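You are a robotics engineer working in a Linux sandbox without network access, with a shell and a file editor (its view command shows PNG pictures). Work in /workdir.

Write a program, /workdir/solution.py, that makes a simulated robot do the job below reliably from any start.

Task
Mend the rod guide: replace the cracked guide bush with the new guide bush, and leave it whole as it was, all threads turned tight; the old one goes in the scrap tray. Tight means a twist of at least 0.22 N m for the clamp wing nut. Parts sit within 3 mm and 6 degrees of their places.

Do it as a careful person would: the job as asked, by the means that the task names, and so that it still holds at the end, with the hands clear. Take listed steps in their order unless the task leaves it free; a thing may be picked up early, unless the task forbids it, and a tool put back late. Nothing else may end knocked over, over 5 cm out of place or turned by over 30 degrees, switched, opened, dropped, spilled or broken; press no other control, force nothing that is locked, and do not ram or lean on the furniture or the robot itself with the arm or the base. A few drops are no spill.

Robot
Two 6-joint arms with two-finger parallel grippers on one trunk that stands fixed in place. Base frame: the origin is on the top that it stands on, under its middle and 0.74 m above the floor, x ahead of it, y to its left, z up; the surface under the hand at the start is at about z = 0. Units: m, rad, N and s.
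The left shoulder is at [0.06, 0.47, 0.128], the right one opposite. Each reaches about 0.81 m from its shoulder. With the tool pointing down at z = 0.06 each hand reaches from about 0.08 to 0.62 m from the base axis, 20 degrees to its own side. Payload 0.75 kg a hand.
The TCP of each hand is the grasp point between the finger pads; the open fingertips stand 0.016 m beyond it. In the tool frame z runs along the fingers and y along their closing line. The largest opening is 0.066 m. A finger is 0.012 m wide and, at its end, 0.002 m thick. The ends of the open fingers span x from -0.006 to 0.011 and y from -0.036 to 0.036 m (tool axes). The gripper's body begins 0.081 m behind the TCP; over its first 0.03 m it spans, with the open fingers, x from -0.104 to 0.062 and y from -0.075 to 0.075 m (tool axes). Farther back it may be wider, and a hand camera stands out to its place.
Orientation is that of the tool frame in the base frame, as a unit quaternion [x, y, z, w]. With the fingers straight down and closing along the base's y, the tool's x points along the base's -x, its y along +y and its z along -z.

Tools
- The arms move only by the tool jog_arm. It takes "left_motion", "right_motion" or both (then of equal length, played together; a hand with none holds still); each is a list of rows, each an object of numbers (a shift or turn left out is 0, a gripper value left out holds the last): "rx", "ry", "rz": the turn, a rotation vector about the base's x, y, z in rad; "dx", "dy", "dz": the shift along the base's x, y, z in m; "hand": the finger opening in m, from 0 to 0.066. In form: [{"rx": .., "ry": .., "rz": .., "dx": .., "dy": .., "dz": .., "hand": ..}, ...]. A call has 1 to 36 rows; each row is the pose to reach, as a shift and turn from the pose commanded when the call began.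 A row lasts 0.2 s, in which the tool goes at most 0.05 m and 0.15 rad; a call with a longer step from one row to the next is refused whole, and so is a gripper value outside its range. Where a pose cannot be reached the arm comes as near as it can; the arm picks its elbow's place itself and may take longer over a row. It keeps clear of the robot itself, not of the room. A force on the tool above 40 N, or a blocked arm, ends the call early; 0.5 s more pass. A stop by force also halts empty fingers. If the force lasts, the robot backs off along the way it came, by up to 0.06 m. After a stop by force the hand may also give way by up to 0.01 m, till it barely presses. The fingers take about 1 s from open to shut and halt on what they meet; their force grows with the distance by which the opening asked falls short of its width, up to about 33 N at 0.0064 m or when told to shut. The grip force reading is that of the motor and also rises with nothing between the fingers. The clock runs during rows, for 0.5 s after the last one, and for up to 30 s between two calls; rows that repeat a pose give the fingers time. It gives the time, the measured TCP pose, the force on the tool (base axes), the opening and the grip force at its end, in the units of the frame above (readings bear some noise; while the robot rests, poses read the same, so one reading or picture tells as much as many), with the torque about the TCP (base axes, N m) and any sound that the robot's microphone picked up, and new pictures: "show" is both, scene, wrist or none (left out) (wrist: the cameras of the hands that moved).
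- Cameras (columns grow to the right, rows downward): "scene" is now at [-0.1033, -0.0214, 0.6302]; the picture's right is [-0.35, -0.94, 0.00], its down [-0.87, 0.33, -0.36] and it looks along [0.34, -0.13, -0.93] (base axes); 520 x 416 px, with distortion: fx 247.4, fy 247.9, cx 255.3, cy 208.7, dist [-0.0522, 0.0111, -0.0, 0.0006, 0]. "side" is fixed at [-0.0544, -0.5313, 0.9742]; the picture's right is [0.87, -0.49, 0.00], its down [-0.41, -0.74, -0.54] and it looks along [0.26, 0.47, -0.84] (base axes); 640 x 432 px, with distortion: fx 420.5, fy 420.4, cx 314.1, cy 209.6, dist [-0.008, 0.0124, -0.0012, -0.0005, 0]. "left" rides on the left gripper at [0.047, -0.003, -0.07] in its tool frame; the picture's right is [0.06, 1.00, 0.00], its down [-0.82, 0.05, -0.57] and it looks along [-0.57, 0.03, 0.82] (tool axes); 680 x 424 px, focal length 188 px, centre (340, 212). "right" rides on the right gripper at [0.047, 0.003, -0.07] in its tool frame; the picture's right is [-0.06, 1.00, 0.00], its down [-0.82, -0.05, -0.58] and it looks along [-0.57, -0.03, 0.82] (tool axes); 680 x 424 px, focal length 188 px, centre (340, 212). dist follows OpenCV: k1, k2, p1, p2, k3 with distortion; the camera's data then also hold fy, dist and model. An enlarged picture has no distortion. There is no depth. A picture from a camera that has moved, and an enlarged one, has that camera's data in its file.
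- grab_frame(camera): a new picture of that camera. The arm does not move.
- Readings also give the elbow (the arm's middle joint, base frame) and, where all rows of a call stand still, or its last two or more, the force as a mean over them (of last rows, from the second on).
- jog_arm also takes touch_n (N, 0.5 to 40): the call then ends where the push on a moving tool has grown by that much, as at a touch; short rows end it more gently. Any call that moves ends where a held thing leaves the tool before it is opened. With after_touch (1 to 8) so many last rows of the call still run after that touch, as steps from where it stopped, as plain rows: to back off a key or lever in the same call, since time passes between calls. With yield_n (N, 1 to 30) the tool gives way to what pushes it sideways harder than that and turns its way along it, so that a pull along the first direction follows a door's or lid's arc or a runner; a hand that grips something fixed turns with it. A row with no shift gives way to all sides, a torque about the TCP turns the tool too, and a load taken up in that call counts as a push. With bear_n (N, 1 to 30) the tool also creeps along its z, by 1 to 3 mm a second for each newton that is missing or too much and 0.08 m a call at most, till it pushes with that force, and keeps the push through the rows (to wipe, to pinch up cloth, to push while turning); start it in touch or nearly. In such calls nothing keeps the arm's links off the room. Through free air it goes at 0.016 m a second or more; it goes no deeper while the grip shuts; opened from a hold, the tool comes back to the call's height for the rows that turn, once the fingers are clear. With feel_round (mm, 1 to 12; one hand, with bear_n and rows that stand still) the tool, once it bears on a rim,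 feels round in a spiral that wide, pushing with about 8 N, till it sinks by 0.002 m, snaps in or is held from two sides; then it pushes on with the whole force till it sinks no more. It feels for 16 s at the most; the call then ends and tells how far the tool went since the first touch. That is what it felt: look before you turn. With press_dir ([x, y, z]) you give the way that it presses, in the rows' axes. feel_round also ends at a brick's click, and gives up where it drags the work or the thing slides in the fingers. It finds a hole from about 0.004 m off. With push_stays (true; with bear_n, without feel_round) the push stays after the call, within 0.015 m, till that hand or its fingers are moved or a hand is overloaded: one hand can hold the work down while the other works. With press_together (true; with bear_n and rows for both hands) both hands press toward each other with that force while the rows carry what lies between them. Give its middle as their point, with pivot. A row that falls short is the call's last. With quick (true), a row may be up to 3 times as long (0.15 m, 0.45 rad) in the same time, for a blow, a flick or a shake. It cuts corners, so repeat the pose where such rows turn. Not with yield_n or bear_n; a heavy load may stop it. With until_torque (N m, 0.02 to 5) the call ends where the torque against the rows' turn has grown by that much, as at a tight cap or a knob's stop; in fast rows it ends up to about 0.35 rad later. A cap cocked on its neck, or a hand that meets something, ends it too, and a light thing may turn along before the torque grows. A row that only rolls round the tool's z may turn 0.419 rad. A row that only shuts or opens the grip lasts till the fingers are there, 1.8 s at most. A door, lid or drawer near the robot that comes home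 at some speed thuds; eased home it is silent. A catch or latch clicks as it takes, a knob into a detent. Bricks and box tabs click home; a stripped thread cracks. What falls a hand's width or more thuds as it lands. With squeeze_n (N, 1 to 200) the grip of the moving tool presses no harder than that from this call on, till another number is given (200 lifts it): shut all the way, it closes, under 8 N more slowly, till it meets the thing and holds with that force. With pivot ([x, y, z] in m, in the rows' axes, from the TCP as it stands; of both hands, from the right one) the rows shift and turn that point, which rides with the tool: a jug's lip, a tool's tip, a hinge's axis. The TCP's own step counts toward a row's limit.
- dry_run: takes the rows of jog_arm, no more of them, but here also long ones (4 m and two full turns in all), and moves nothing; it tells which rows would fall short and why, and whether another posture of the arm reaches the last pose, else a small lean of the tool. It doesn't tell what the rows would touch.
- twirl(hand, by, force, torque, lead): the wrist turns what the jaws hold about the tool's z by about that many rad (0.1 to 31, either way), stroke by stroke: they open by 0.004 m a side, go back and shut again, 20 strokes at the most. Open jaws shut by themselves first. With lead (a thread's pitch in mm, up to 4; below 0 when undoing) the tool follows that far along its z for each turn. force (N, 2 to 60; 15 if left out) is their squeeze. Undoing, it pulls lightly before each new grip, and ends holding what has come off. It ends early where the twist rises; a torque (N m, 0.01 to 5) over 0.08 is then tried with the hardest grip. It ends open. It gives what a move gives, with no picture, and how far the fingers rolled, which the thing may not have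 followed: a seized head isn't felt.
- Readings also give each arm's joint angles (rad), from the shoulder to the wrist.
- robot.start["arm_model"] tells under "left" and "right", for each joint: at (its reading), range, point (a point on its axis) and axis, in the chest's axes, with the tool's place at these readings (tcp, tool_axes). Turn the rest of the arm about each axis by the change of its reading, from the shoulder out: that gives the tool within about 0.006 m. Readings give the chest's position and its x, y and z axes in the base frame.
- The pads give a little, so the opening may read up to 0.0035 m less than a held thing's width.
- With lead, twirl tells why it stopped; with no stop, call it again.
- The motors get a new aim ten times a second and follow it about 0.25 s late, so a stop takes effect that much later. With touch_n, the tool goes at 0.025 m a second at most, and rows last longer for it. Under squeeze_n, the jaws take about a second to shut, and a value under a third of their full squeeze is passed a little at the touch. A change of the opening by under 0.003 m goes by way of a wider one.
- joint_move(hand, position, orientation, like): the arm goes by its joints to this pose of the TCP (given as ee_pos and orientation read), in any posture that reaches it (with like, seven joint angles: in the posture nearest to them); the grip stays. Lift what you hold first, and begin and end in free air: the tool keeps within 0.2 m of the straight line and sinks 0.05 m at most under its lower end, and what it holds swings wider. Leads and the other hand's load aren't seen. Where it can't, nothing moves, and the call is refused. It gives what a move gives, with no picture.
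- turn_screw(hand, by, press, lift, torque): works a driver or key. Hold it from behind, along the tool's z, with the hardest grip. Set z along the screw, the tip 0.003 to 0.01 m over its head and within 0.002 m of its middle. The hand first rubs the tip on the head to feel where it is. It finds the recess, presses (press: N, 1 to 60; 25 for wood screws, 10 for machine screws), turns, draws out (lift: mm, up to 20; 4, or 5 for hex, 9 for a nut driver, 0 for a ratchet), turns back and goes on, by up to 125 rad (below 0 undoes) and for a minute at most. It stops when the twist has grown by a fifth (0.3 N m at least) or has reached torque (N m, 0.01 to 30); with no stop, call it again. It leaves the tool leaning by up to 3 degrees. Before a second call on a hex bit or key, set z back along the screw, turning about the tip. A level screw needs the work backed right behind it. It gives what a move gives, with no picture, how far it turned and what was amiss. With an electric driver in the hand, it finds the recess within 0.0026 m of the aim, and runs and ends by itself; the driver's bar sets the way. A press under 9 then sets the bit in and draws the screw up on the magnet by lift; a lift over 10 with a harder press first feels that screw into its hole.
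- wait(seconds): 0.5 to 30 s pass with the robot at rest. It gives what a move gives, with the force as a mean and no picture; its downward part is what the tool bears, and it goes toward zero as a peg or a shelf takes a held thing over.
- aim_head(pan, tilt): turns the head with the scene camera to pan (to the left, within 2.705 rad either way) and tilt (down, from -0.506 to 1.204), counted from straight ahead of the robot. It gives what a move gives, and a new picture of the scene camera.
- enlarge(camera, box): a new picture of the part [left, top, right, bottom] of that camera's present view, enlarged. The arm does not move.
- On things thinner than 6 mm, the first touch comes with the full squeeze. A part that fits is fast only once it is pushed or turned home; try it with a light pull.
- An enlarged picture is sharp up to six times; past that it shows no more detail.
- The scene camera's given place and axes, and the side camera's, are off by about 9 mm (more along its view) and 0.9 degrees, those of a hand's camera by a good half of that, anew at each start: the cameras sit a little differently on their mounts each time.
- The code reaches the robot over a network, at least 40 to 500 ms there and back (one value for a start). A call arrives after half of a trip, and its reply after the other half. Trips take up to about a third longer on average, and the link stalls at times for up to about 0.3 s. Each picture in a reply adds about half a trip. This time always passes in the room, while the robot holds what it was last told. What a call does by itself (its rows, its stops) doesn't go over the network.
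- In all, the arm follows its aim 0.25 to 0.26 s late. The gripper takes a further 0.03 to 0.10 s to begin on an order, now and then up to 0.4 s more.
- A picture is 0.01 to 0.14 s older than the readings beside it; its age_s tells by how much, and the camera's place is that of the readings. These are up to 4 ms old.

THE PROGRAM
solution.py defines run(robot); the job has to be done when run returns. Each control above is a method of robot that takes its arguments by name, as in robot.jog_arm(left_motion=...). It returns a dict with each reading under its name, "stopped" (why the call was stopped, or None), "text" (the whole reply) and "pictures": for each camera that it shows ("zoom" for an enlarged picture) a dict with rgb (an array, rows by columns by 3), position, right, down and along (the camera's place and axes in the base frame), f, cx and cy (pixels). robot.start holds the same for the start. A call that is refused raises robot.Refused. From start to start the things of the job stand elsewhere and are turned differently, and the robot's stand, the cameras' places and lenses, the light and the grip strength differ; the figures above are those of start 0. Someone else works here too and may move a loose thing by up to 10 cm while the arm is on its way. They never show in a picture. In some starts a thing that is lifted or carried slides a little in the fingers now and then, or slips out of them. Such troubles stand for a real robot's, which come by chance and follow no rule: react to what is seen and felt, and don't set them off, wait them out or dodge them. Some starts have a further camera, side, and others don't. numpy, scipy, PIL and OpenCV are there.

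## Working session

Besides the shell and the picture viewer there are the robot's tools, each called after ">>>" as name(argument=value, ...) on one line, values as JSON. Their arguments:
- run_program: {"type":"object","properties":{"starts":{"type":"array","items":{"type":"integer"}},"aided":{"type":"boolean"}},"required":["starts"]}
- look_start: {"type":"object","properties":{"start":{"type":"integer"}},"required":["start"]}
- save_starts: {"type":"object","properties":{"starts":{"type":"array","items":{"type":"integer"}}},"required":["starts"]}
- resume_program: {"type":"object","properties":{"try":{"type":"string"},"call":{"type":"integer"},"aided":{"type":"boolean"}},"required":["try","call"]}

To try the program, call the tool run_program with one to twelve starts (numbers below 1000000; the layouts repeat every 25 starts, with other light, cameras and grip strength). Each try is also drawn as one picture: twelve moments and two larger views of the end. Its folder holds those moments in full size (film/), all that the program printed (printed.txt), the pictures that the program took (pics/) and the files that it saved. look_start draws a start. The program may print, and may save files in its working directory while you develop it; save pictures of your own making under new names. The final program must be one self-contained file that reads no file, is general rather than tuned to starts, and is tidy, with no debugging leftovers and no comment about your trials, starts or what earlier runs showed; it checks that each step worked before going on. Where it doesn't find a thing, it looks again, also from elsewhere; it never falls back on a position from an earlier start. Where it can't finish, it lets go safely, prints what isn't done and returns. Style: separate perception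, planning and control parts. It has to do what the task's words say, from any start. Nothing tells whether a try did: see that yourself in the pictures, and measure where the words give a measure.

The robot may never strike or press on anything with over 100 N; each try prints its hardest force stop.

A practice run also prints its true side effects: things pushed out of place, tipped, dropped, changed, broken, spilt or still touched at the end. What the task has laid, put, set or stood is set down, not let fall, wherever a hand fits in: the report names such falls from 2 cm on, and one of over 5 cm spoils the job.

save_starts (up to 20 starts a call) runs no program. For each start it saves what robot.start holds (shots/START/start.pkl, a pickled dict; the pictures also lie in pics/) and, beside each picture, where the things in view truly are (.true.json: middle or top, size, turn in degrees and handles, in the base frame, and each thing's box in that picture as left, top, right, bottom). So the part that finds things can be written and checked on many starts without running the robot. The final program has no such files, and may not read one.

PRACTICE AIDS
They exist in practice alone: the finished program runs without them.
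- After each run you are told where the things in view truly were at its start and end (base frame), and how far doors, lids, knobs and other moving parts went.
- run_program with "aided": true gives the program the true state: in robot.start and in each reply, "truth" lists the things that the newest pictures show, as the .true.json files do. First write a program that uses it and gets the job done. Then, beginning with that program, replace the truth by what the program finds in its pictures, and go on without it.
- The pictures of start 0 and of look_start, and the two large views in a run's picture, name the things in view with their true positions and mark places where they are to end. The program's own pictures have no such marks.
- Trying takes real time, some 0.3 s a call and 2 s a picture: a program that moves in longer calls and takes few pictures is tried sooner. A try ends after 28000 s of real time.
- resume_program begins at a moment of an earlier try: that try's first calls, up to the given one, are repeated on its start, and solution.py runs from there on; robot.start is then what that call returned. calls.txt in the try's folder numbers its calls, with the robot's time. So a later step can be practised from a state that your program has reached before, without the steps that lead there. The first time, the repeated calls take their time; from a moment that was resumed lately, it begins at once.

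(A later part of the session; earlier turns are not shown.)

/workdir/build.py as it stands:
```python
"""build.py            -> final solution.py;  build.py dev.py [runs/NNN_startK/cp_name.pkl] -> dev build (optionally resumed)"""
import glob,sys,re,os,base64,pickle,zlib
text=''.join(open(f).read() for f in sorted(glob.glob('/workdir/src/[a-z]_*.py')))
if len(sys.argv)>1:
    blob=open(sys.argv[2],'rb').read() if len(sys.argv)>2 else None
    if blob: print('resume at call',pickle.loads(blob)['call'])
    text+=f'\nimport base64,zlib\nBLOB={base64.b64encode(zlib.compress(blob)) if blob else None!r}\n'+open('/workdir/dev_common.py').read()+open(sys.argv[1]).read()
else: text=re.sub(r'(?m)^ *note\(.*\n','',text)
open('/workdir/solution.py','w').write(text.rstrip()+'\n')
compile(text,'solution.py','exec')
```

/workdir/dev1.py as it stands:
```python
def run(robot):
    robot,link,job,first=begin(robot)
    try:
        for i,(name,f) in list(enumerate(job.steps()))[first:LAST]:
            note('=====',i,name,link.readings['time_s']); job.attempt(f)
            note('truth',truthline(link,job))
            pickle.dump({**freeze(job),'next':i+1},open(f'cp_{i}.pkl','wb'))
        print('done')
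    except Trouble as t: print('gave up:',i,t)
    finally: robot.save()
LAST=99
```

```bash
cd /workdir; cat src/k_arm.py src/l_hand.py
```

```text
# ----------------------------------------------------------------------------
# Control: the link to the robot, and moving a soft arm exactly
# ----------------------------------------------------------------------------

class Trouble(Exception):
    """A step could not be done, perhaps because a part was not where it was thought to be."""

    def __init__(self, message, missing=None):
        super().__init__(message)
        self.missing = missing


class Link:
    """Calls the robot and keeps its latest readings."""

    def __init__(self, robot):
        self.robot, self.readings = robot, dict(robot.start)

    def call(self, name, **arguments):
        reply = getattr(self.robot, name)(**arguments)
        self.readings.update(reply)
        return reply


class Arm:
    """One arm in terms of its motors' readings.

    Friction makes each joint trail its aim by some play, and weight makes it sag. Both are added to the
    rows, so that the joints come to rest where they are wanted. The robot does not tell its aim; a Kalman
    filter keeps track of it, along with the play and what the sag's formula misses.
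    """

    PLAY = np.array([4.0, 11.4, 7.8, 1.9, 1.9, 5.0]) * 1e-3
    BIAS = np.array([1.0, 4.0, 2.0, 0.4, 0.8, 0.5]) * 1e-3
    SCATTER = np.array([1.3, 3.0, 3.2, 1.7, 3.2, 3.0]) * 1e-3
    MOST_ROWS = 36

    def __init__(self, link, side):
        self.link, self.side = link, side
        self.chain = Chain(link.robot.start, side)
        self.play, self.bias = self.PLAY.copy(), np.zeros(6)
        self.covariance = np.diag(np.r_[np.zeros(6), self.BIAS, 0.15 * self.PLAY] ** 2)
        self._lose_aim()

    def reading(self, name):
        return self.link.readings[f"{self.side}_{name}"]

    @property
    def joints(self):
        direct = np.array(self.reading("joint angles"))[self.chain.used]
        tool = pose(self.reading("ee_pos"), Rotation.from_quat(self.reading("orientation")).as_matrix())
        derived = self.chain.solve(tool, direct)
        return direct if derived is None or np.abs(derived - direct).max() > 0.02 else (direct + derived) / 2

    def sag(self, q):
        points = self.chain.links(q)[2]
        outward = unit((points[4] - self.chain.shoulder) * (1, 1, 0))
        elbow, wrist = (points[[2, 4]] - self.chain.shoulder) @ outward
        return self.bias + (0, -0.0555 * elbow - 0.0325 * wrist, -0.0248 * (wrist - elbow), 0, 0, 0)

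    def _aim_jacobian(self):
        """An error of the aim stays fixed in the base's axes for the shift, and in the tool's for the turn."""
        T, J = self.chain.forward(self.aim)
        return np.vstack([J[:3], T[:3, :3].T @ J[3:]])

    def _lose_aim(self):
        q = self.joints
        self.aim = q + self.sag(q)
        J = self._aim_jacobian()
        self.covariance[:6], self.covariance[:, :6] = 0, 0
        self.covariance[:6, :6] = J @ np.diag((self.PLAY + 4e-3) ** 2) @ J.T

    def _learn(self, senses, travel):
        q = self.joints
        driven = (senses != 0) | (self.PLAY < 2e-3)
        self.covariance[6:12, 6:12] += np.diag(self.BIAS ** 2) * min(travel + 0.03, 1)
        to_joints = np.linalg.pinv(self._aim_jacobian(), 1e-3)
        H = np.hstack([to_joints, -np.eye(6), -np.diag(senses)])[driven]
        surprise = (q - self.aim + self.sag(q))[driven]
        spread = H @ self.covariance @ H.T + np.diag((self.SCATTER + self.PLAY * (senses == 0))[driven] ** 2)
        if surprise @ np.linalg.solve(spread, surprise) > 100:
            return
        gain = self.covariance @ H.T @ np.linalg.inv(spread)
        change = gain @ surprise
        self.aim = self.aim + to_joints @ change[:6]
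        self.bias, self.play = self.bias + change[6:12], self.play + change[12:]
        self.covariance -= gain @ H @ self.covariance
        note('   arm', senses.astype(int), np.round(surprise * 1e3, 1), np.round(self.bias * 1e3, 1), np.round(self.play * 1e3, 1))

    def follow(self, path, opening=None, hold=2, free=True, show="none", **options):
        """Plays joint positions, one a row. A joint that the path leaves where it is keeps its aim.

        The play is taken out again at the end, or the joints would creep on.
        free: the hand touches nothing, so the way the joints follow can be learned from.
        """
        before = self.joints
        aims, aim, mark = [], self.aim, before
        senses, run = np.zeros(6), np.zeros(6)
        for q in path:
            moving = np.abs(q - mark) > 5e-4
            sense = np.where(moving, np.sign(q - mark), senses)
            run = np.where(sense == senses, run, 0) + np.abs(q - mark) * moving
            senses, mark = sense, np.where(moving, q, mark)
            aim = np.where(senses != 0, q + self.sag(q) + senses * self.play, aim)
            aims.append(aim)
        aims += [aim] * hold + [aim - senses * self.play]
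        for first in range(0, len(aims), self.MOST_ROWS):
            last = first + self.MOST_ROWS >= len(aims)
            reply = self.send(aims[first:first + self.MOST_ROWS], opening, show=show if last else "none", **options)
        if free:
            self._learn(senses * (run > 4e-3), norm((path[-1] - before)[:5]))
        return reply

    def send(self, aims, opening=None, **options):
        """Plays aims for the joints as they are."""
        origin, rows = self.chain.tool_pose(self.aim), []
        for aim in aims:
            T = self.chain.tool_pose(aim)
            step = np.r_[T[:3, 3] - origin[:3, 3], turn_vector(T[:3, :3] @ origin[:3, :3].T)]
            rows.append(dict(zip(("dx", "dy", "dz", "rx", "ry", "rz"), map(float, step))))
            if opening is not None:
                rows[-1]["hand"] = float(opening)
        reply = self.link.call("jog_arm", **{f"{self.side}_motion": rows}, **options)
        self.aim = aims[-1]
        short = "out of reach" in reply["text"]
        if short or reply["stopped"]:
            note("STOP", reply["stopped"], [t for t in reply["text"].split("\n") if ": [" not in t][-4:])
            self._lose_aim()
            raise Trouble(f"the {self.side} arm was stopped ({reply['stopped'] or 'out of reach'})")
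        return reply


def eased(count):
    """Shares of a way, row by row, that start and end gently; no step is longer than 1 / count."""
    steps = np.r_[0.5, np.ones(max(count - 1, 0)), 0.5, 0.2] if count > 1 else np.array([0.75, 0.25])
    return np.cumsum(steps) / steps.sum()


class Hand:
    """One hand in terms of its true pose, as far as the sightings of the guide have told it."""

    up = -Z

    def __init__(self, link, side):
        self.link, self.side = link, side
        self.arm = Arm(link, side)
        self.chain = self.arm.chain
        self.bearings = Bearings(self.chain)
        self.mount = nominal_mount(side)
        self.lens = View(link.robot.start["pictures"][side])

    @property
    def pose(self):
        return self.bearings.true_pose(self.arm.joints)

    @property
    def opening(self):
        return float(self.arm.reading("width"))

    def joints_for(self, goal):
        """Readings that give this true pose, with the wrist's roll within half a turn; None if there are none."""
        out = goal[:3, 3] - self.chain.shoulder
        guess = np.array([heading(out), 0.2, 1.4, 0, 1.5, 0])
        guess[5] = turn_vector(inv(self.chain.tool_pose(guess)) @ goal)[2]
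        q = self.bearings.joints_for(goal, guess)
        if q is None:
            return None
        q[5] = wrap(q[5])
        return q if (q > self.chain.low + 0.02).all() and (q < self.chain.high - 0.02).all() else None

    def route(self, start, end, speed, spin=0.11):
        """Joint positions along which the tool goes straight while the wrist rolls evenly."""
        unrolled = np.r_[np.ones(5), 0]
        A, B = self.chain.tool_pose(start * unrolled), self.chain.tool_pose(end * unrolled)
        shift, twist, roll = B[:3, 3] - A[:3, 3], turn_vector(B @ inv(A)), end[5] - start[5]
        count = int(np.ceil(max(norm(shift) / speed, (norm(twist) + abs(roll)) / spin, 1)))
        q, path = start * unrolled, []
        for t in eased(count):
            q = self.chain.solve(pose(A[:3, 3] + t * shift, turn(t * twist) @ A[:3, :3]), q)
            if q is None:
                raise Trouble("a pose is out of reach")
            path.append(q + (1 - unrolled) * (start[5] + t * roll))
        return path

    def path(self, goals, speed):
        """Joint positions that lead straight from one true pose to the next."""
        q, path = self.arm.joints, []
        for goal in goals:
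            end = self.joints_for(goal)
            if end is None:
                raise Trouble("a pose is out of reach")
            path += self.route(q, end, speed)
            q = end
        return path

    def go(self, *goals, speed=0.03, **options):
        reply = self.arm.follow(self.path(goals, speed), **options)
        note("go", self.side, err(self, goals[-1]))
        return reply

    def settle(self, goal, point=Z * FINGER_END, within=0.8 * MM):
        """Corrects the pose until a point of the tool is over its place at the goal."""
        for _ in range(7):
            off = apply(self.pose, point) - apply(goal, point)
            lean = turn_vector(self.pose @ inv(goal))
            if abs(off[2]) > 1.8 * MM or norm(off[:2]) > 3.5 * MM or norm(lean[:2]) > 1.3 * DEG:
                self.go(goal)
            elif norm(off[:2]) > within or abs(lean[2]) > 0.7 * DEG:
                self.trim(goal, point)
            else:
                return

    def feed(self, goal, way, beyond):
        """Goes in steps along a direction to the goal and beyond it, until something holds the tool back.

        Returns how far short of the goal the tool ends.
        """
        left = short = way @ (goal - self.pose)[:3, 3]
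        while left > -beyond:
            left, before = max(left - 5.5 * MM, -beyond), short
            self.go(pose(-way * left) @ goal, speed=0.004, free=False, hold=1)
            short = way @ (goal - self.pose)[:3, 3]
            if short - left > (4 * MM if before - short < 1 * MM else 7.5 * MM):
                break
        note("feed", round(short * 1e3, 1), round(left * 1e3, 1), ft(self))
        return short

    def trim(self, goal, point):
        """Brings a point of the tool over its place at the goal by the wrist alone, which has little play."""
        q, T = self.arm.joints, self.pose
        J = self.chain.forward(q + self.bearings.state[:6])[1][:, 3:]
        moves = J[:3] + np.cross(J[3:].T, T[:3, :3] @ point).T
        error = np.r_[(apply(goal, point) - apply(T, point))[:2], turn_vector(goal @ inv(T))[2]]
        step = np.linalg.solve(np.vstack([moves[:2], J[5]]), error)
        step[2] *= abs(error[2]) > 0.3 * DEG
        self.arm.follow([q + np.r_[0, 0, 0, 0.7 * step]], hold=1)
        note("trim", mmdeg(np.r_[apply(self.pose, point) - apply(goal, point), turn_vector(self.pose @ inv(goal))]))

    def grip(self, opening, **options):
        return self.arm.send([self.arm.aim] * 2, opening, **options)

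    def roll(self, angle, before=None, step=0.4, **options):
        """Rolls the wrist to this reading, after setting the fingers to the opening before."""
        aim = self.arm.aim
        by = angle - aim[5]
        count = max(int(np.ceil(abs(by) / step)), 1)
        shares = np.r_[[0] * 2 * (before is not None), np.arange(1, count + 1) / count, 1]
        return self.arm.send([aim + np.r_[np.zeros(5), by * t] for t in shares], before, **options)

    def view(self, reply=None, box=None):
        """A picture of the hand's camera, with the fingers masked and the camera's true pose."""
        if box is not None:
            picture = self.link.call("enlarge", camera=self.side, box=box)["pictures"]["zoom"]
        else:
            picture = (reply or self.link.call("grab_frame", camera=self.side))["pictures"][self.side]
        view = View(picture)
        view.camera = self.camera
        block_fingers(view, self.mount, self.opening)
        return view

    def closer(self, point, radius):
        """An enlarged view of a ball round this point."""
        return self.view(box=self.lens.frame(self.camera, point, radius))

    @property
    def camera(self):
        return self.pose @ self.mount

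    def calibrate(self):
        """Finds the camera's true place on the hand from the fingers' edges."""
        shots = []
        for opening in (0.04, 0.015, FULL_OPENING):
            reply = self.arm.send([self.arm.aim] * 3, opening, show="wrist")
            shots.append((View(reply["pictures"][self.side]), self.opening))
        zoom = self.link.call("enlarge", camera=self.side, box=[int(k * n / 3) for k in (1, 2) for n in self.lens.size])
        shots.append((View(zoom["pictures"]["zoom"]), self.opening))
        mount = find_mount(self.side, shots)
        if mount is not None:
            self.mount = mount
        return mount is not None


class Head:
    """The scene camera."""

    TILT = 1.2

    def __init__(self, link):
        self.link, self.lens = link, None

    def view(self, pan):
        self.lens = View(self.link.call("aim_head", pan=pan, tilt=self.TILT)["pictures"]["scene"])
        return self.lens

    def closer(self, point, radius):
        box = self.lens.frame(self.lens.camera, point, radius)
        return View(self.link.call("enlarge", camera="scene", box=box)["pictures"]["zoom"])
```

```bash
cd /workdir; cat src/m_skills.py src/n_job.py
```

```text
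# ----------------------------------------------------------------------------
# Control: handling parts
# ----------------------------------------------------------------------------

class Handling:
    """Finding, picking up, carrying and placing, each checked by sight or feel."""

    CLEAR = 0.10
    HOVER = 0.035

    def __init__(self, link):
        self.left, self.right, self.head = Hand(link, "left"), Hand(link, "right"), Head(link)
        self.bench, self.room = Bench(), None

    def load(self, hand):
        return next((part for part in self.bench.parts if part.holder is hand), None)

    def travel(self, hand, goal, **options):
        """Up, across and down to a pose, with the fingers and their load above everything on the table."""
        here, load = hand.pose, self.load(hand)
        level = self.CLEAR + FINGER_END + (GRIPS[load.kind].overhang if load else 0)
        stops = []
        if norm((goal - here)[:2, 3]) > 0.012 or abs(turn_vector(goal @ inv(here))[2]) > 0.2:
            stops = [raised(T, level - T[2, 3]) for T in (here, goal) if T[2, 3] < level - 3 * MM]
        return hand.go(*stops, goal, **options)

    def park(self, hand):
        inward = -np.sign(hand.chain.shoulder[1])
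        goal = from_above(hand.chain.shoulder * (1, 1, 0) + (0.14, inward * 0.14, 0.19), heading((-1, -inward)))
        if norm(difference(hand.pose, goal)) > 0.03:
            self.travel(hand, goal)

    def survey(self, part):
        """Finds a part with the head's camera, from one side and the other if need be."""
        self.park(self.left)
        self.park(self.right)
        near = part.middle if part.holder else mm(200, 0, 0)
        for pan in (0.0, 0.5, -0.5):
            view = self.head.view(pan)
            if self.bench.search(view, part, near, self.head.closer):
                self.room = Room(view, self.bench)
                return
        raise Trouble(f"the {part.name} is not to be seen", part)

    def look(self, hand, reply=None, insist=True):
        """Takes the hand's bearings from the guide. insist: the guide has to be in sight from here."""
        view = hand.view(reply)
        if not self.bench.sight(hand, view, insist) and insist:
            raise Trouble("the rod guide is not where it was", self.bench.guide)
        return view

    def take_bearings(self, hand):
        """Looks at the guide from well above it, twice over if this hand never has."""
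        for height in (0.17, 0.13)[:1 + (hand.bearings.seen_at is None)]:
            middle = self.bench.guide.pose[:3, 3]
            back = (hand.chain.shoulder - middle) * (1, 1, 0)
            tip = middle + unit(back) * max(0.06, norm(back) - 0.5) + Z * height
            self.look(hand, self.travel(hand, from_above(tip, heading(back) + (0.17 - height) * 10), show="wrist"))

    def examine(self, hand, part, spread):
        margin = 3 * spread[0] + 0.2 * part.kind.radius
        return self.bench.measure(hand.closer(part.middle, part.kind.radius + margin), part, spread)

    def find(self, hand, view, part, spread):
        """Measures a part where it should be, or else finds it in the hand's whole view."""
        if self.examine(hand, part, spread):
            return
        if not (part.kind.colour and self.bench.search(view, part, part.middle, hand.closer)):
            raise Trouble(f"the {part.name} is not where it was", part)

    def pick_up(self, hand, part, places=()):
        """Grips a part, in a way that also suits one of the poses it is to go to."""
        if part.holder is hand:
            return
        grip, built_in = GRIPS[part.kind], part.holder is self.bench.guide
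        spread = spread_of(1.5, 1, 1.5, 1.5) if built_in else spread_of(4, 4, 5, 5)
        for _ in range(4):
            grasps = grip.grasps(part.pose)
            options = [[T] + [P @ inv(part.pose) @ T for P in chosen]
                       for T in grasps for chosen in [[P] for P in places] or [[]]]
            way = self.room.easiest(hand, options) * len(grasps) // len(options)
            opening = grip.opening + 0.008 * (not built_in)
            reply = self.travel(hand, raised(grasps[way], self.HOVER), opening=opening, show="wrist")
            self.find(hand, self.look(hand, reply, built_in), part, spread)
            change = difference(grasps[way], grip.grasps(part.pose)[way])
            if norm(change[:3]) < 8 * MM and norm(change[3:]) < 10 * DEG:
                break
        else:
            raise Trouble(f"the {part.name} does not keep its place", part)
        self.look(hand, hand.go(grip.grasps(part.pose)[way], speed=0.012, show="wrist"), built_in)
        if not self.examine(hand, part, spread / 2):
            raise Trouble(f"the {part.name} is not between the fingers", part)
        hand.settle(grip.grasps(part.pose)[way], within=1 * MM)
        hand.grip(0.0)
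        note("seize", part.name, ft(hand))
        if abs(hand.opening + 1 * MM - grip.width) > 2.5 * MM:
            raise Trouble(f"the {part.name} was not gripped", part)
        part.put(hand)

    def check_hold(self, hand, part):
        """Measures how the part sits in the fingers."""
        if hand.opening < GRIPS[part.kind].width - 4.5 * MM:
            raise Trouble(f"the {part.name} slipped out of the fingers", part)
        self.examine(hand, part, spread_of(2, 2.5, 5, 4))
        note("held", part.name, mmdeg(difference(pose(rotation=pointing_down(0)), part.T)), round(hand.opening * 1e3, 1))

    def draw_out(self, hand, part, height):
        """Lifts the held part straight off its seat."""
        if hand.feed(raised(hand.pose, height), Z, 0.0) > 7 * MM:
            raise Trouble(f"the {part.name} does not come off")
        self.check_hold(hand, part)

    def let_go(self, hand, part, holder, insist):
        """Opens, draws back, and measures how the part has come to rest."""
        hand.grip(GRIPS[part.kind].opening)
        part.put(holder)
        view = self.look(hand, hand.go(raised(hand.pose, self.HOVER), speed=0.012, show="wrist"), insist)
        self.find(hand, view, part, spread_of(2, 2, 3, 3))

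    def set_down(self, hand, part, place):
        """Sets the held part down on a level surface, at this pose."""
        self.look(hand, self.travel(hand, raised(place, 0.014) @ inv(part.T), show="wrist"), False)
        self.check_hold(hand, part)
        if hand.feed(place @ inv(part.T), -Z, 0.018) > 8 * MM:
            raise Trouble(f"something is in the way of the {part.name}")
        self.let_go(hand, part, Table, False)

    def put_aside(self, hand, part, *takers):
        place = self.room.free_place(part, apply(self.bench.guide.pose, SADDLE), [hand, *takers])
        self.set_down(hand, part, place)

    def insert(self, hand, part, places, mouth):
        """Lowers the held part to one of these poses in the guide's frame; it enters at the height mouth above it."""
        guide = self.bench.guide
        place = places[self.room.easiest(hand, [[guide.pose @ P @ inv(part.T)] for P in places])]

        def tool(height):
            return raised(guide.pose @ place, height) @ inv(part.T)
        self.look(hand, self.travel(hand, tool(mouth + 0.016), show="wrist"))
        for _ in range(4):
            self.check_hold(hand, part)
            self.look(hand, hand.go(tool(mouth + 4 * MM), speed=0.012, show="wrist"))
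            self.check_hold(hand, part)
            hand.settle(tool(mouth + 4 * MM), part.T[:3, 3])
            if hand.feed(tool(0), -Z, 6 * MM) < 4 * MM:
                break
            self.look(hand, hand.go(tool(mouth + 0.01), speed=0.006, free=False, show="wrist"))
        else:
            raise Trouble(f"the {part.name} does not go in")
        self.let_go(hand, part, guide, True)
        note("inserted", part.name, mmdeg(difference(place, part.T)))


class Threading(Handling):
    """Turning the wing nuts by half turns of the wrist, with the fingers on the hub between the wings."""

    PITCH = 1.25 * MM
    THREAD = 7.7 * MM
    PASSING = 0.054
    TIGHT = 0.62

    def over_stud(self, hand, stud, height, roll):
        """The tool's pose on a stud's axis, with the fingers' ends at this height and the wrist at this roll."""
        tip = apply(self.bench.guide.pose, stud + Z * height)
        T = from_above(tip, heading(hand.chain.shoulder - tip))
        q = hand.joints_for(T)
        if q is None:
            raise Trouble(f"a wing nut is out of the {hand.side} arm's reach")
        return T @ pose(rotation=turn(Z * (roll - q[5])))

    def wing_roll(self, hand, nut, stud, low):
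        """The wrist's roll within half a turn above low at which the fingers pass beside the wings."""
        T = self.over_stud(hand, stud, CLAMP_TOP, 0.0)
        return low + (heading((inv(T) @ nut.pose)[:3, 0]) - low) % np.pi

    def on_hub(self, hand, nut, stud, low):
        return self.over_stud(hand, stud, nut.T[2, 3] + NUT_FINGER_HEIGHT, self.wing_roll(hand, nut, stud, low))

    def gauge(self, hand, nut, stud, reply):
        """Measures the height and turn of a nut on its stud."""
        self.look(hand, reply)
        if not self.examine(hand, nut, spread_of(0.7, 1.5, 1.5, 20)):
            raise Trouble("a wing nut is not to be seen on its stud", nut)
        note("nut at", mmdeg(difference(pose(stud), nut.T)))
        nut.T = flat_pose(*stud[:2], nut.T[2, 3], heading(nut.T[:3, 0]))

    def reach_nut(self, hand, nut, stud, low):
        above = raised(self.on_hub(hand, nut, stud, low), 0.028)
        self.gauge(hand, nut, stud, self.travel(hand, above, opening=self.PASSING, show="wrist"))
        goal = self.on_hub(hand, nut, stud, low)
        self.look(hand, hand.go(raised(goal, 0.028), goal, speed=0.012, show="wrist"))
        hand.settle(self.on_hub(hand, nut, stud, low), within=1 * MM)

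    def regrip(self, hand, nut, stud, low, look):
        reply = hand.roll(self.wing_roll(hand, nut, stud, low), self.PASSING, show="wrist" if look else "none")
        if look:
            self.gauge(hand, nut, stud, reply)
            hand.settle(self.on_hub(hand, nut, stud, low), within=1.2 * MM)

    def turn_nut(self, hand, nut, roll, shut=True):
        """Grips the hub and rolls the wrist to this reading."""
        before = hand.arm.joints[5]
        hand.roll(roll, 0.0 if shut else None)
        turned = before - hand.arm.joints[5]
        nut.T = raised(nut.T, turned * self.PITCH / (2 * np.pi)) @ pose(rotation=turn(Z * turned))
        note("turn", round(turned, 2), ft(hand))
        if abs(hand.opening - 2 * HUB_RADIUS) > 3.5 * MM:
            raise Trouble("a wing nut was not gripped", nut)

    def unscrew(self, hand, nut, stud):
        """Undoes a nut and lifts it off its stud."""
        low, _ = self.room.stroke_range(hand, nut.middle)
        self.reach_nut(hand, nut, stud, low + 0.2)
        for stroke in range(22):
            self.turn_nut(hand, nut, low)
            if nut.T[2, 3] > CLAMP_TOP + self.THREAD + 0.6 * MM:
                rest = hand.pose
                if hand.feed(raised(rest, 0.011), Z, 0.0) < 7 * MM:
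                    nut.put(hand, hand.pose @ inv(rest) @ nut.pose)
                    return self.draw_out(hand, nut, 0.011)
                hand.go(rest, free=False)
            self.regrip(hand, nut, stud, low + 0.2, stroke % 3 == 0 and nut.T[2, 3] < CLAMP_TOP + self.THREAD)
        raise Trouble("a wing nut does not come off")

    def tighten(self, hand, nut, high):
        """Turns on in small steps while the twist is watched. Tells if the nut got tight within the stroke."""
        hand.grip(0.0)
        twist = 0.0
        while hand.arm.joints[5] < high - 0.02:
            step = float(np.clip((self.TIGHT - twist) / 2.2, 0.04, 0.22))
            self.turn_nut(hand, nut, hand.arm.aim[5] + step, shut=False)
            twist = abs(hand.arm.reading("torque")[2])
            if twist >= self.TIGHT:
                return True
        return False

    def screw_down(self, hand, nut, stud):
        """Runs a nut down its stud and turns it tight."""
        low, high = self.room.stroke_range(hand, nut.middle)
        self.reach_nut(hand, nut, stud, low - 0.2)
        for stroke in range(26):
            near_seat = nut.T[2, 3] < CLAMP_TOP + 1.2 * MM
            if not near_seat:
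                self.turn_nut(hand, nut, high)
            elif self.tighten(hand, nut, high):
                break
            self.regrip(hand, nut, stud, low - 0.2, stroke % 3 == 2 or nut.T[2, 3] < CLAMP_TOP + 1.9 * MM)
        else:
            raise Trouble("a wing nut does not get tight")
        hand.roll(hand.arm.joints[5] - 0.3)
        hand.grip(self.PASSING)
        self.gauge(hand, nut, stud, hand.go(raised(hand.pose, 0.03), show="wrist"))
        if abs(nut.T[2, 3] - CLAMP_TOP) > 1.5 * MM:
            raise Trouble("a wing nut is tight before it is down")


# ----------------------------------------------------------------------------
# The job
# ----------------------------------------------------------------------------

def seated(part, place, shift=2 * MM, angle=4 * DEG):
    """Whether a part lies at this pose in its holder's frame, either way round."""
    off = inv(place) @ part.T
    askew = max(norm(off[1:3, 0]), 0 if part.kind.round_about_x else norm(off[:2, 2]))
    return norm(off[:3, 3]) < shift and askew < angle


class Job(Threading):
    """The steps. Each can be begun again after a trouble, and goes on from how things then are."""

    ROD_PULL = 0.075
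    TRIES = 5

    def steps(self):
        return [("find the things", self.prepare),
                ("take the first wing nut off", lambda: self.take_nut_off(0)),
                ("take the second wing nut off", lambda: self.take_nut_off(1)),
                ("take the clamp off", self.take_clamp_off),
                ("draw the rod back", lambda: self.slide_rod(self.ROD_PULL, 5 * MM)),
                ("put the cracked bush in the tray", self.scrap_old_bush),
                ("fit the new bush", self.fit_new_bush),
                ("push the rod home", lambda: self.slide_rod(0.0, 1.2 * MM)),
                ("put the clamp on", self.put_clamp_on),
                ("put the first wing nut on", lambda: self.put_nut_on(0)),
                ("put the second wing nut on", lambda: self.put_nut_on(1)),
                ("stand clear", lambda: self.park(self.right))]

    def prepare(self):
        for hand in (self.left, self.right):
            self.park(hand)
            if not (hand.calibrate() or hand.calibrate()):
                raise Trouble(f"the {hand.side} camera does not show its fingers clearly")
        for part in (self.bench.guide, self.bench.tray, self.bench.new_bush):
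            self.survey(part)
        self.take_bearings(self.right)

    def take_nut_off(self, index):
        nut = self.bench.nuts[index]
        if nut.holder is self.bench.guide:
            self.unscrew(self.right, nut, STUDS[index])
        self.pick_up(self.right, nut)
        self.put_aside(self.right, nut)

    def take_clamp_off(self):
        hand, clamp = self.right, self.bench.clamp
        self.pick_up(hand, clamp)
        self.draw_out(hand, clamp, 0.044)
        self.put_aside(hand, clamp)

    def slide_rod(self, to, within):
        hand, rod, guide = self.right, self.bench.rod, self.bench.guide
        for _ in range(4):
            self.pick_up(hand, rod)
            for _ in range(10):
                at = (inv(guide.pose) @ rod.pose)[0, 3]
                if abs(to - at) < within / 2:
                    break
                goal = guide.pose @ pose((at + np.clip(to - at, -0.02, 0.02), 0, ROD_HEIGHT)) @ inv(rod.T)
                self.look(hand, hand.go(goal, speed=0.008, free=False, show="wrist"))
                note("rod", mmdeg(difference(guide.pose, rod.pose)), ft(hand))
            self.let_go(hand, rod, guide, True)
            note("rod at", mmdeg(difference(np.eye(4), rod.T)))
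            if abs(rod.T[0, 3] - to) < within:
                return
        raise Trouble("the rod does not slide")

    def scrap_old_bush(self):
        hand, bush, tray = self.right, self.bench.old_bush, self.bench.tray
        self.pick_up(hand, bush)
        self.draw_out(hand, bush, 0.022)
        for _ in range(3):
            places = [tray.pose @ flat_pose(0, 0, TRAY_FLOOR + BUSH_RADIUS, k * np.pi / 2) for k in range(4)]
            place = places[self.room.easiest(hand, [[P @ inv(bush.T)] for P in places])]
            before = tray.middle
            view = self.look(hand, self.travel(hand, raised(place, 0.09) @ inv(bush.T), show="wrist"), False)
            if not (self.bench.measure(view, tray, spread_of(6, 4, 1, 3))
                    or self.bench.search(view, tray, before, hand.closer)):
                raise Trouble("the scrap tray is not where it was", tray)
            if norm((tray.middle - before)[:2]) < 0.012:
                break
        self.set_down(hand, bush, place)
        if np.abs(apply(inv(tray.pose), bush.middle)[:2]).max() > 0.05:
            raise Trouble("the cracked bush is not in the tray")

    def fit_new_bush(self):
        bush, guide = self.bench.new_bush, self.bench.guide
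        places = [flat_pose(*SADDLE, yaw) for yaw in (0, np.pi)]

        def reaches(hand, P):
            outward = pose(unit((P[:3, 3] - hand.chain.shoulder) * (1, 1, 0)) * 0.015 + Z * 0.09)
            return any(self.room.cost(hand, [outward @ T]) < np.inf for T in bush_grasps(P))
        fitters = [hand for hand in (self.right, self.left) if reaches(hand, guide.pose @ places[0])]
        takers = [hand for hand in (self.right, self.left) if bush.holder is hand or reaches(hand, bush.pose)]
        if not (fitters and takers):
            raise Trouble("the new bush or its seat is out of reach", bush)
        hand = next((hand for hand in takers if hand in fitters), None)
        if hand is None:
            self.use(takers[0])
            self.pick_up(takers[0], bush)
            self.draw_out(takers[0], bush, 0.011)
            self.put_aside(takers[0], bush, fitters[0])
            hand = fitters[0]
        self.use(hand)
        self.pick_up(hand, bush, [guide.pose @ P for P in places])
        self.draw_out(hand, bush, 0.022)
        self.insert(hand, bush, places, 0.016)
        if not seated(bush, places[0]):
            raise Trouble("the new bush does not sit in the saddle")
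        self.use(self.right)

    def use(self, hand):
        """Makes room for this hand, and lets it find its bearings."""
        self.park(self.left if hand is self.right else self.right)
        if hand.bearings.seen_at is None:
            self.take_bearings(hand)

    def put_clamp_on(self):
        hand, clamp, place = self.right, self.bench.clamp, pose(SADDLE)
        self.pick_up(hand, clamp, [self.bench.guide.pose @ place])
        self.draw_out(hand, clamp, 0.011)
        self.insert(hand, clamp, [place], STUD_TOP - SADDLE[2])
        if not seated(clamp, place, 2.5 * MM, 3 * DEG):
            raise Trouble("the clamp does not sit on the saddle")

    def put_nut_on(self, index):
        hand, nut, stud = self.right, self.bench.nuts[index], STUDS[index]
        if nut.holder is not self.bench.guide or nut.T[2, 3] > CLAMP_TOP + self.THREAD + 2 * MM:
            self.pick_up(hand, nut)
            self.draw_out(hand, nut, 0.011)
            places = [flat_pose(*stud[:2], CLAMP_TOP + self.THREAD, k * np.pi / 4) for k in range(8)]
            self.insert(hand, nut, places, STUD_TOP - CLAMP_TOP - self.THREAD)
        self.screw_down(hand, nut, stud)

    def free_hands(self):
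        """Lets go of what is fixed, takes note of what has been lost, and parks the hands."""
        for hand in (self.left, self.right):
            part = self.load(hand)
            if part is self.bench.rod:
                part.put(self.bench.guide)
            elif part and hand.opening < GRIPS[part.kind].width - 4.5 * MM:
                part.put(Table, flat_pose(*part.pose[:2, 3], 0, heading(part.pose[:3, 0])) @ part.kind.rests[0])
            if not self.load(hand):
                hand.grip(max(hand.opening, 0.044))
            self.park(hand)

    def regroup(self, trouble):
        self.free_hands()
        if self.room:
            self.survey(self.bench.guide)
            missing = trouble.missing
            if missing and missing.holder is Table and missing.kind.colour and missing is not self.bench.guide:
                self.survey(missing)
            self.take_bearings(self.right)

    def attempt(self, step):
        trouble = None
        for _ in range(self.TRIES):
            try:
                if trouble:
                    self.regroup(trouble)
                return step()
            except Trouble as new_trouble:
                trouble = new_trouble
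                note("TROUBLE", trouble)
        raise trouble
```

```bash
cd /workdir; python3 build.py dev1.py; wc solution.py
```

```text
 1821 10114 84868 solution.py
```

>>> run_program(starts=[0], aided=true)

```text
start 0: the program crashed; ended at 402 s after 180 calls; force stops 0; side effects: guide worn is still touched; picture: runs/015_start0/film.png
truly, at the start (base frame, m): rod guide middle [0.198, -0.034, 0.038], turned -55.0 degrees; new guide bush middle [0.216, 0.152, 0.027], turned 9.0 degrees; shift rod middle [0.208, -0.048, 0.042], turned -55.0 degrees; bush clamp middle [0.176, -0.001, 0.051], turned -55.0 degrees; clamp wing nut middle [0.141, -0.026, 0.071], turned -55.0 degrees; clamp wing nut middle [0.21, 0.023, 0.071], turned -55.0 degrees; cracked guide bush middle [0.176, -0.001, 0.042], turned -55.0 degrees; scrap tray top [0.11, -0.29, 0.004], turned -127.0 degrees; blue work t-shirt middle [0.404, 0.557, 0.048], its own corners (two of the hem, then the upper outer ends) [[0.42, 0.581, 0.071], [0.314, 0.531, 0.005], [0.39, 0.574, 0.005], [0.468, 0.439, 0.005]], the middle of its top edge [0.419, 0.511, 0.01], 13% lying open; wash basket middle [0.398, 0.55, 0.02], turned -90.0 degrees; folded work t-shirt middle [0.387, -0.594, 0.029], turned -89.0 degrees; folded work t-shirt middle [0.404, -0.589, 0.009], turned -91.0 degrees; rod guide leaflet middle [0.492, -0.126, 0.133], turned -77.0 degrees; scrap tray middle [0.11, -0.29, 0.015], turned -127.0 degrees; first cream parts board middle [0.131, 0.247, 0.013], turned -91.0 degrees
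truly, at the end (base frame, m): rod guide middle [0.198, -0.034, 0.038], turned -55.0 degrees; new guide bush middle [0.216, 0.152, 0.027], turned 9.0 degrees; shift rod middle [0.25, -0.109, 0.04], turned -55.0 degrees; bush clamp middle [0.057, -0.139, 0.009], turned 31.0 degrees; clamp wing nut middle [0.104, -0.111, 0.012], turned -121.0 degrees; clamp wing nut middle [0.137, -0.158, 0.012], turned 60.0 degrees; cracked guide bush middle [0.176, -0.002, 0.048], turned -56.0 degrees; scrap tray top [0.11, -0.29, 0.004], turned -127.0 degrees; first cream parts board middle [0.131, 0.247, 0.013], turned -91.0 degrees; scrap tray middle [0.11, -0.29, 0.015], turned -127.0 degrees; rod guide leaflet middle [0.492, -0.126, 0.133], turned -77.0 degrees; blue work t-shirt middle [0.404, 0.557, 0.048], its own corners (two of the hem, then the upper outer ends) [[0.42, 0.581, 0.071], [0.314, 0.531, 0.005], [0.39, 0.574, 0.005], [0.468, 0.439, 0.005]], the middle of its top edge [0.419, 0.511, 0.01], 13% lying open; wash basket middle [0.398, 0.55, 0.02], turned -90.0 degrees
Traceback (most recent call last):
  File "solution.py", line 1815, in run
    note('=====',i,name,link.readings['time_s']); job.attempt(f)
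                                                  ~~~~~~~~~~~^^^
  File "solution.py", line 1740, in attempt
    self.regroup(trouble)
    ~~~~~~~~~~~~^^^^^^^^^
  File "solution.py", line 1727, in regroup
    self.free_hands()
    ~~~~~~~~~~~~~~~^^
  File "solution.py", line 1723, in free_hands
    hand.grip(max(hand.opening, 0.044))
    ~~~~~~~~~^^^^^^^^^^^^^^^^^^^^^^^^^^
  File "solution.py", line 1261, in grip
    return self.arm.send([self.arm.aim] * 2, opening, **options)
           ~~~~~~~~~~~~~^^^^^^^^^^^^^^^^^^^^^^^^^^^^^^^^^^^^^^^^
  File "solution.py", line 1144, in send
    reply = self.link.call("jog_arm", **{f"{self.side}_motion": rows}, **options)
  File "solution.py", line 1041, in call
    reply = getattr(self.robot, name)(**arguments)
  File "solution.py", line 1758, in call
    r=f(**k); s.log.append((name,k,{**r,'pictures':{c:{a:(b if a!='rgb' else None) for a,b in p.items()} for c,p in r.get('pictures',{}).items()}})); return r
Refused: 0.0661 is not a number from 0 to 0.066
```

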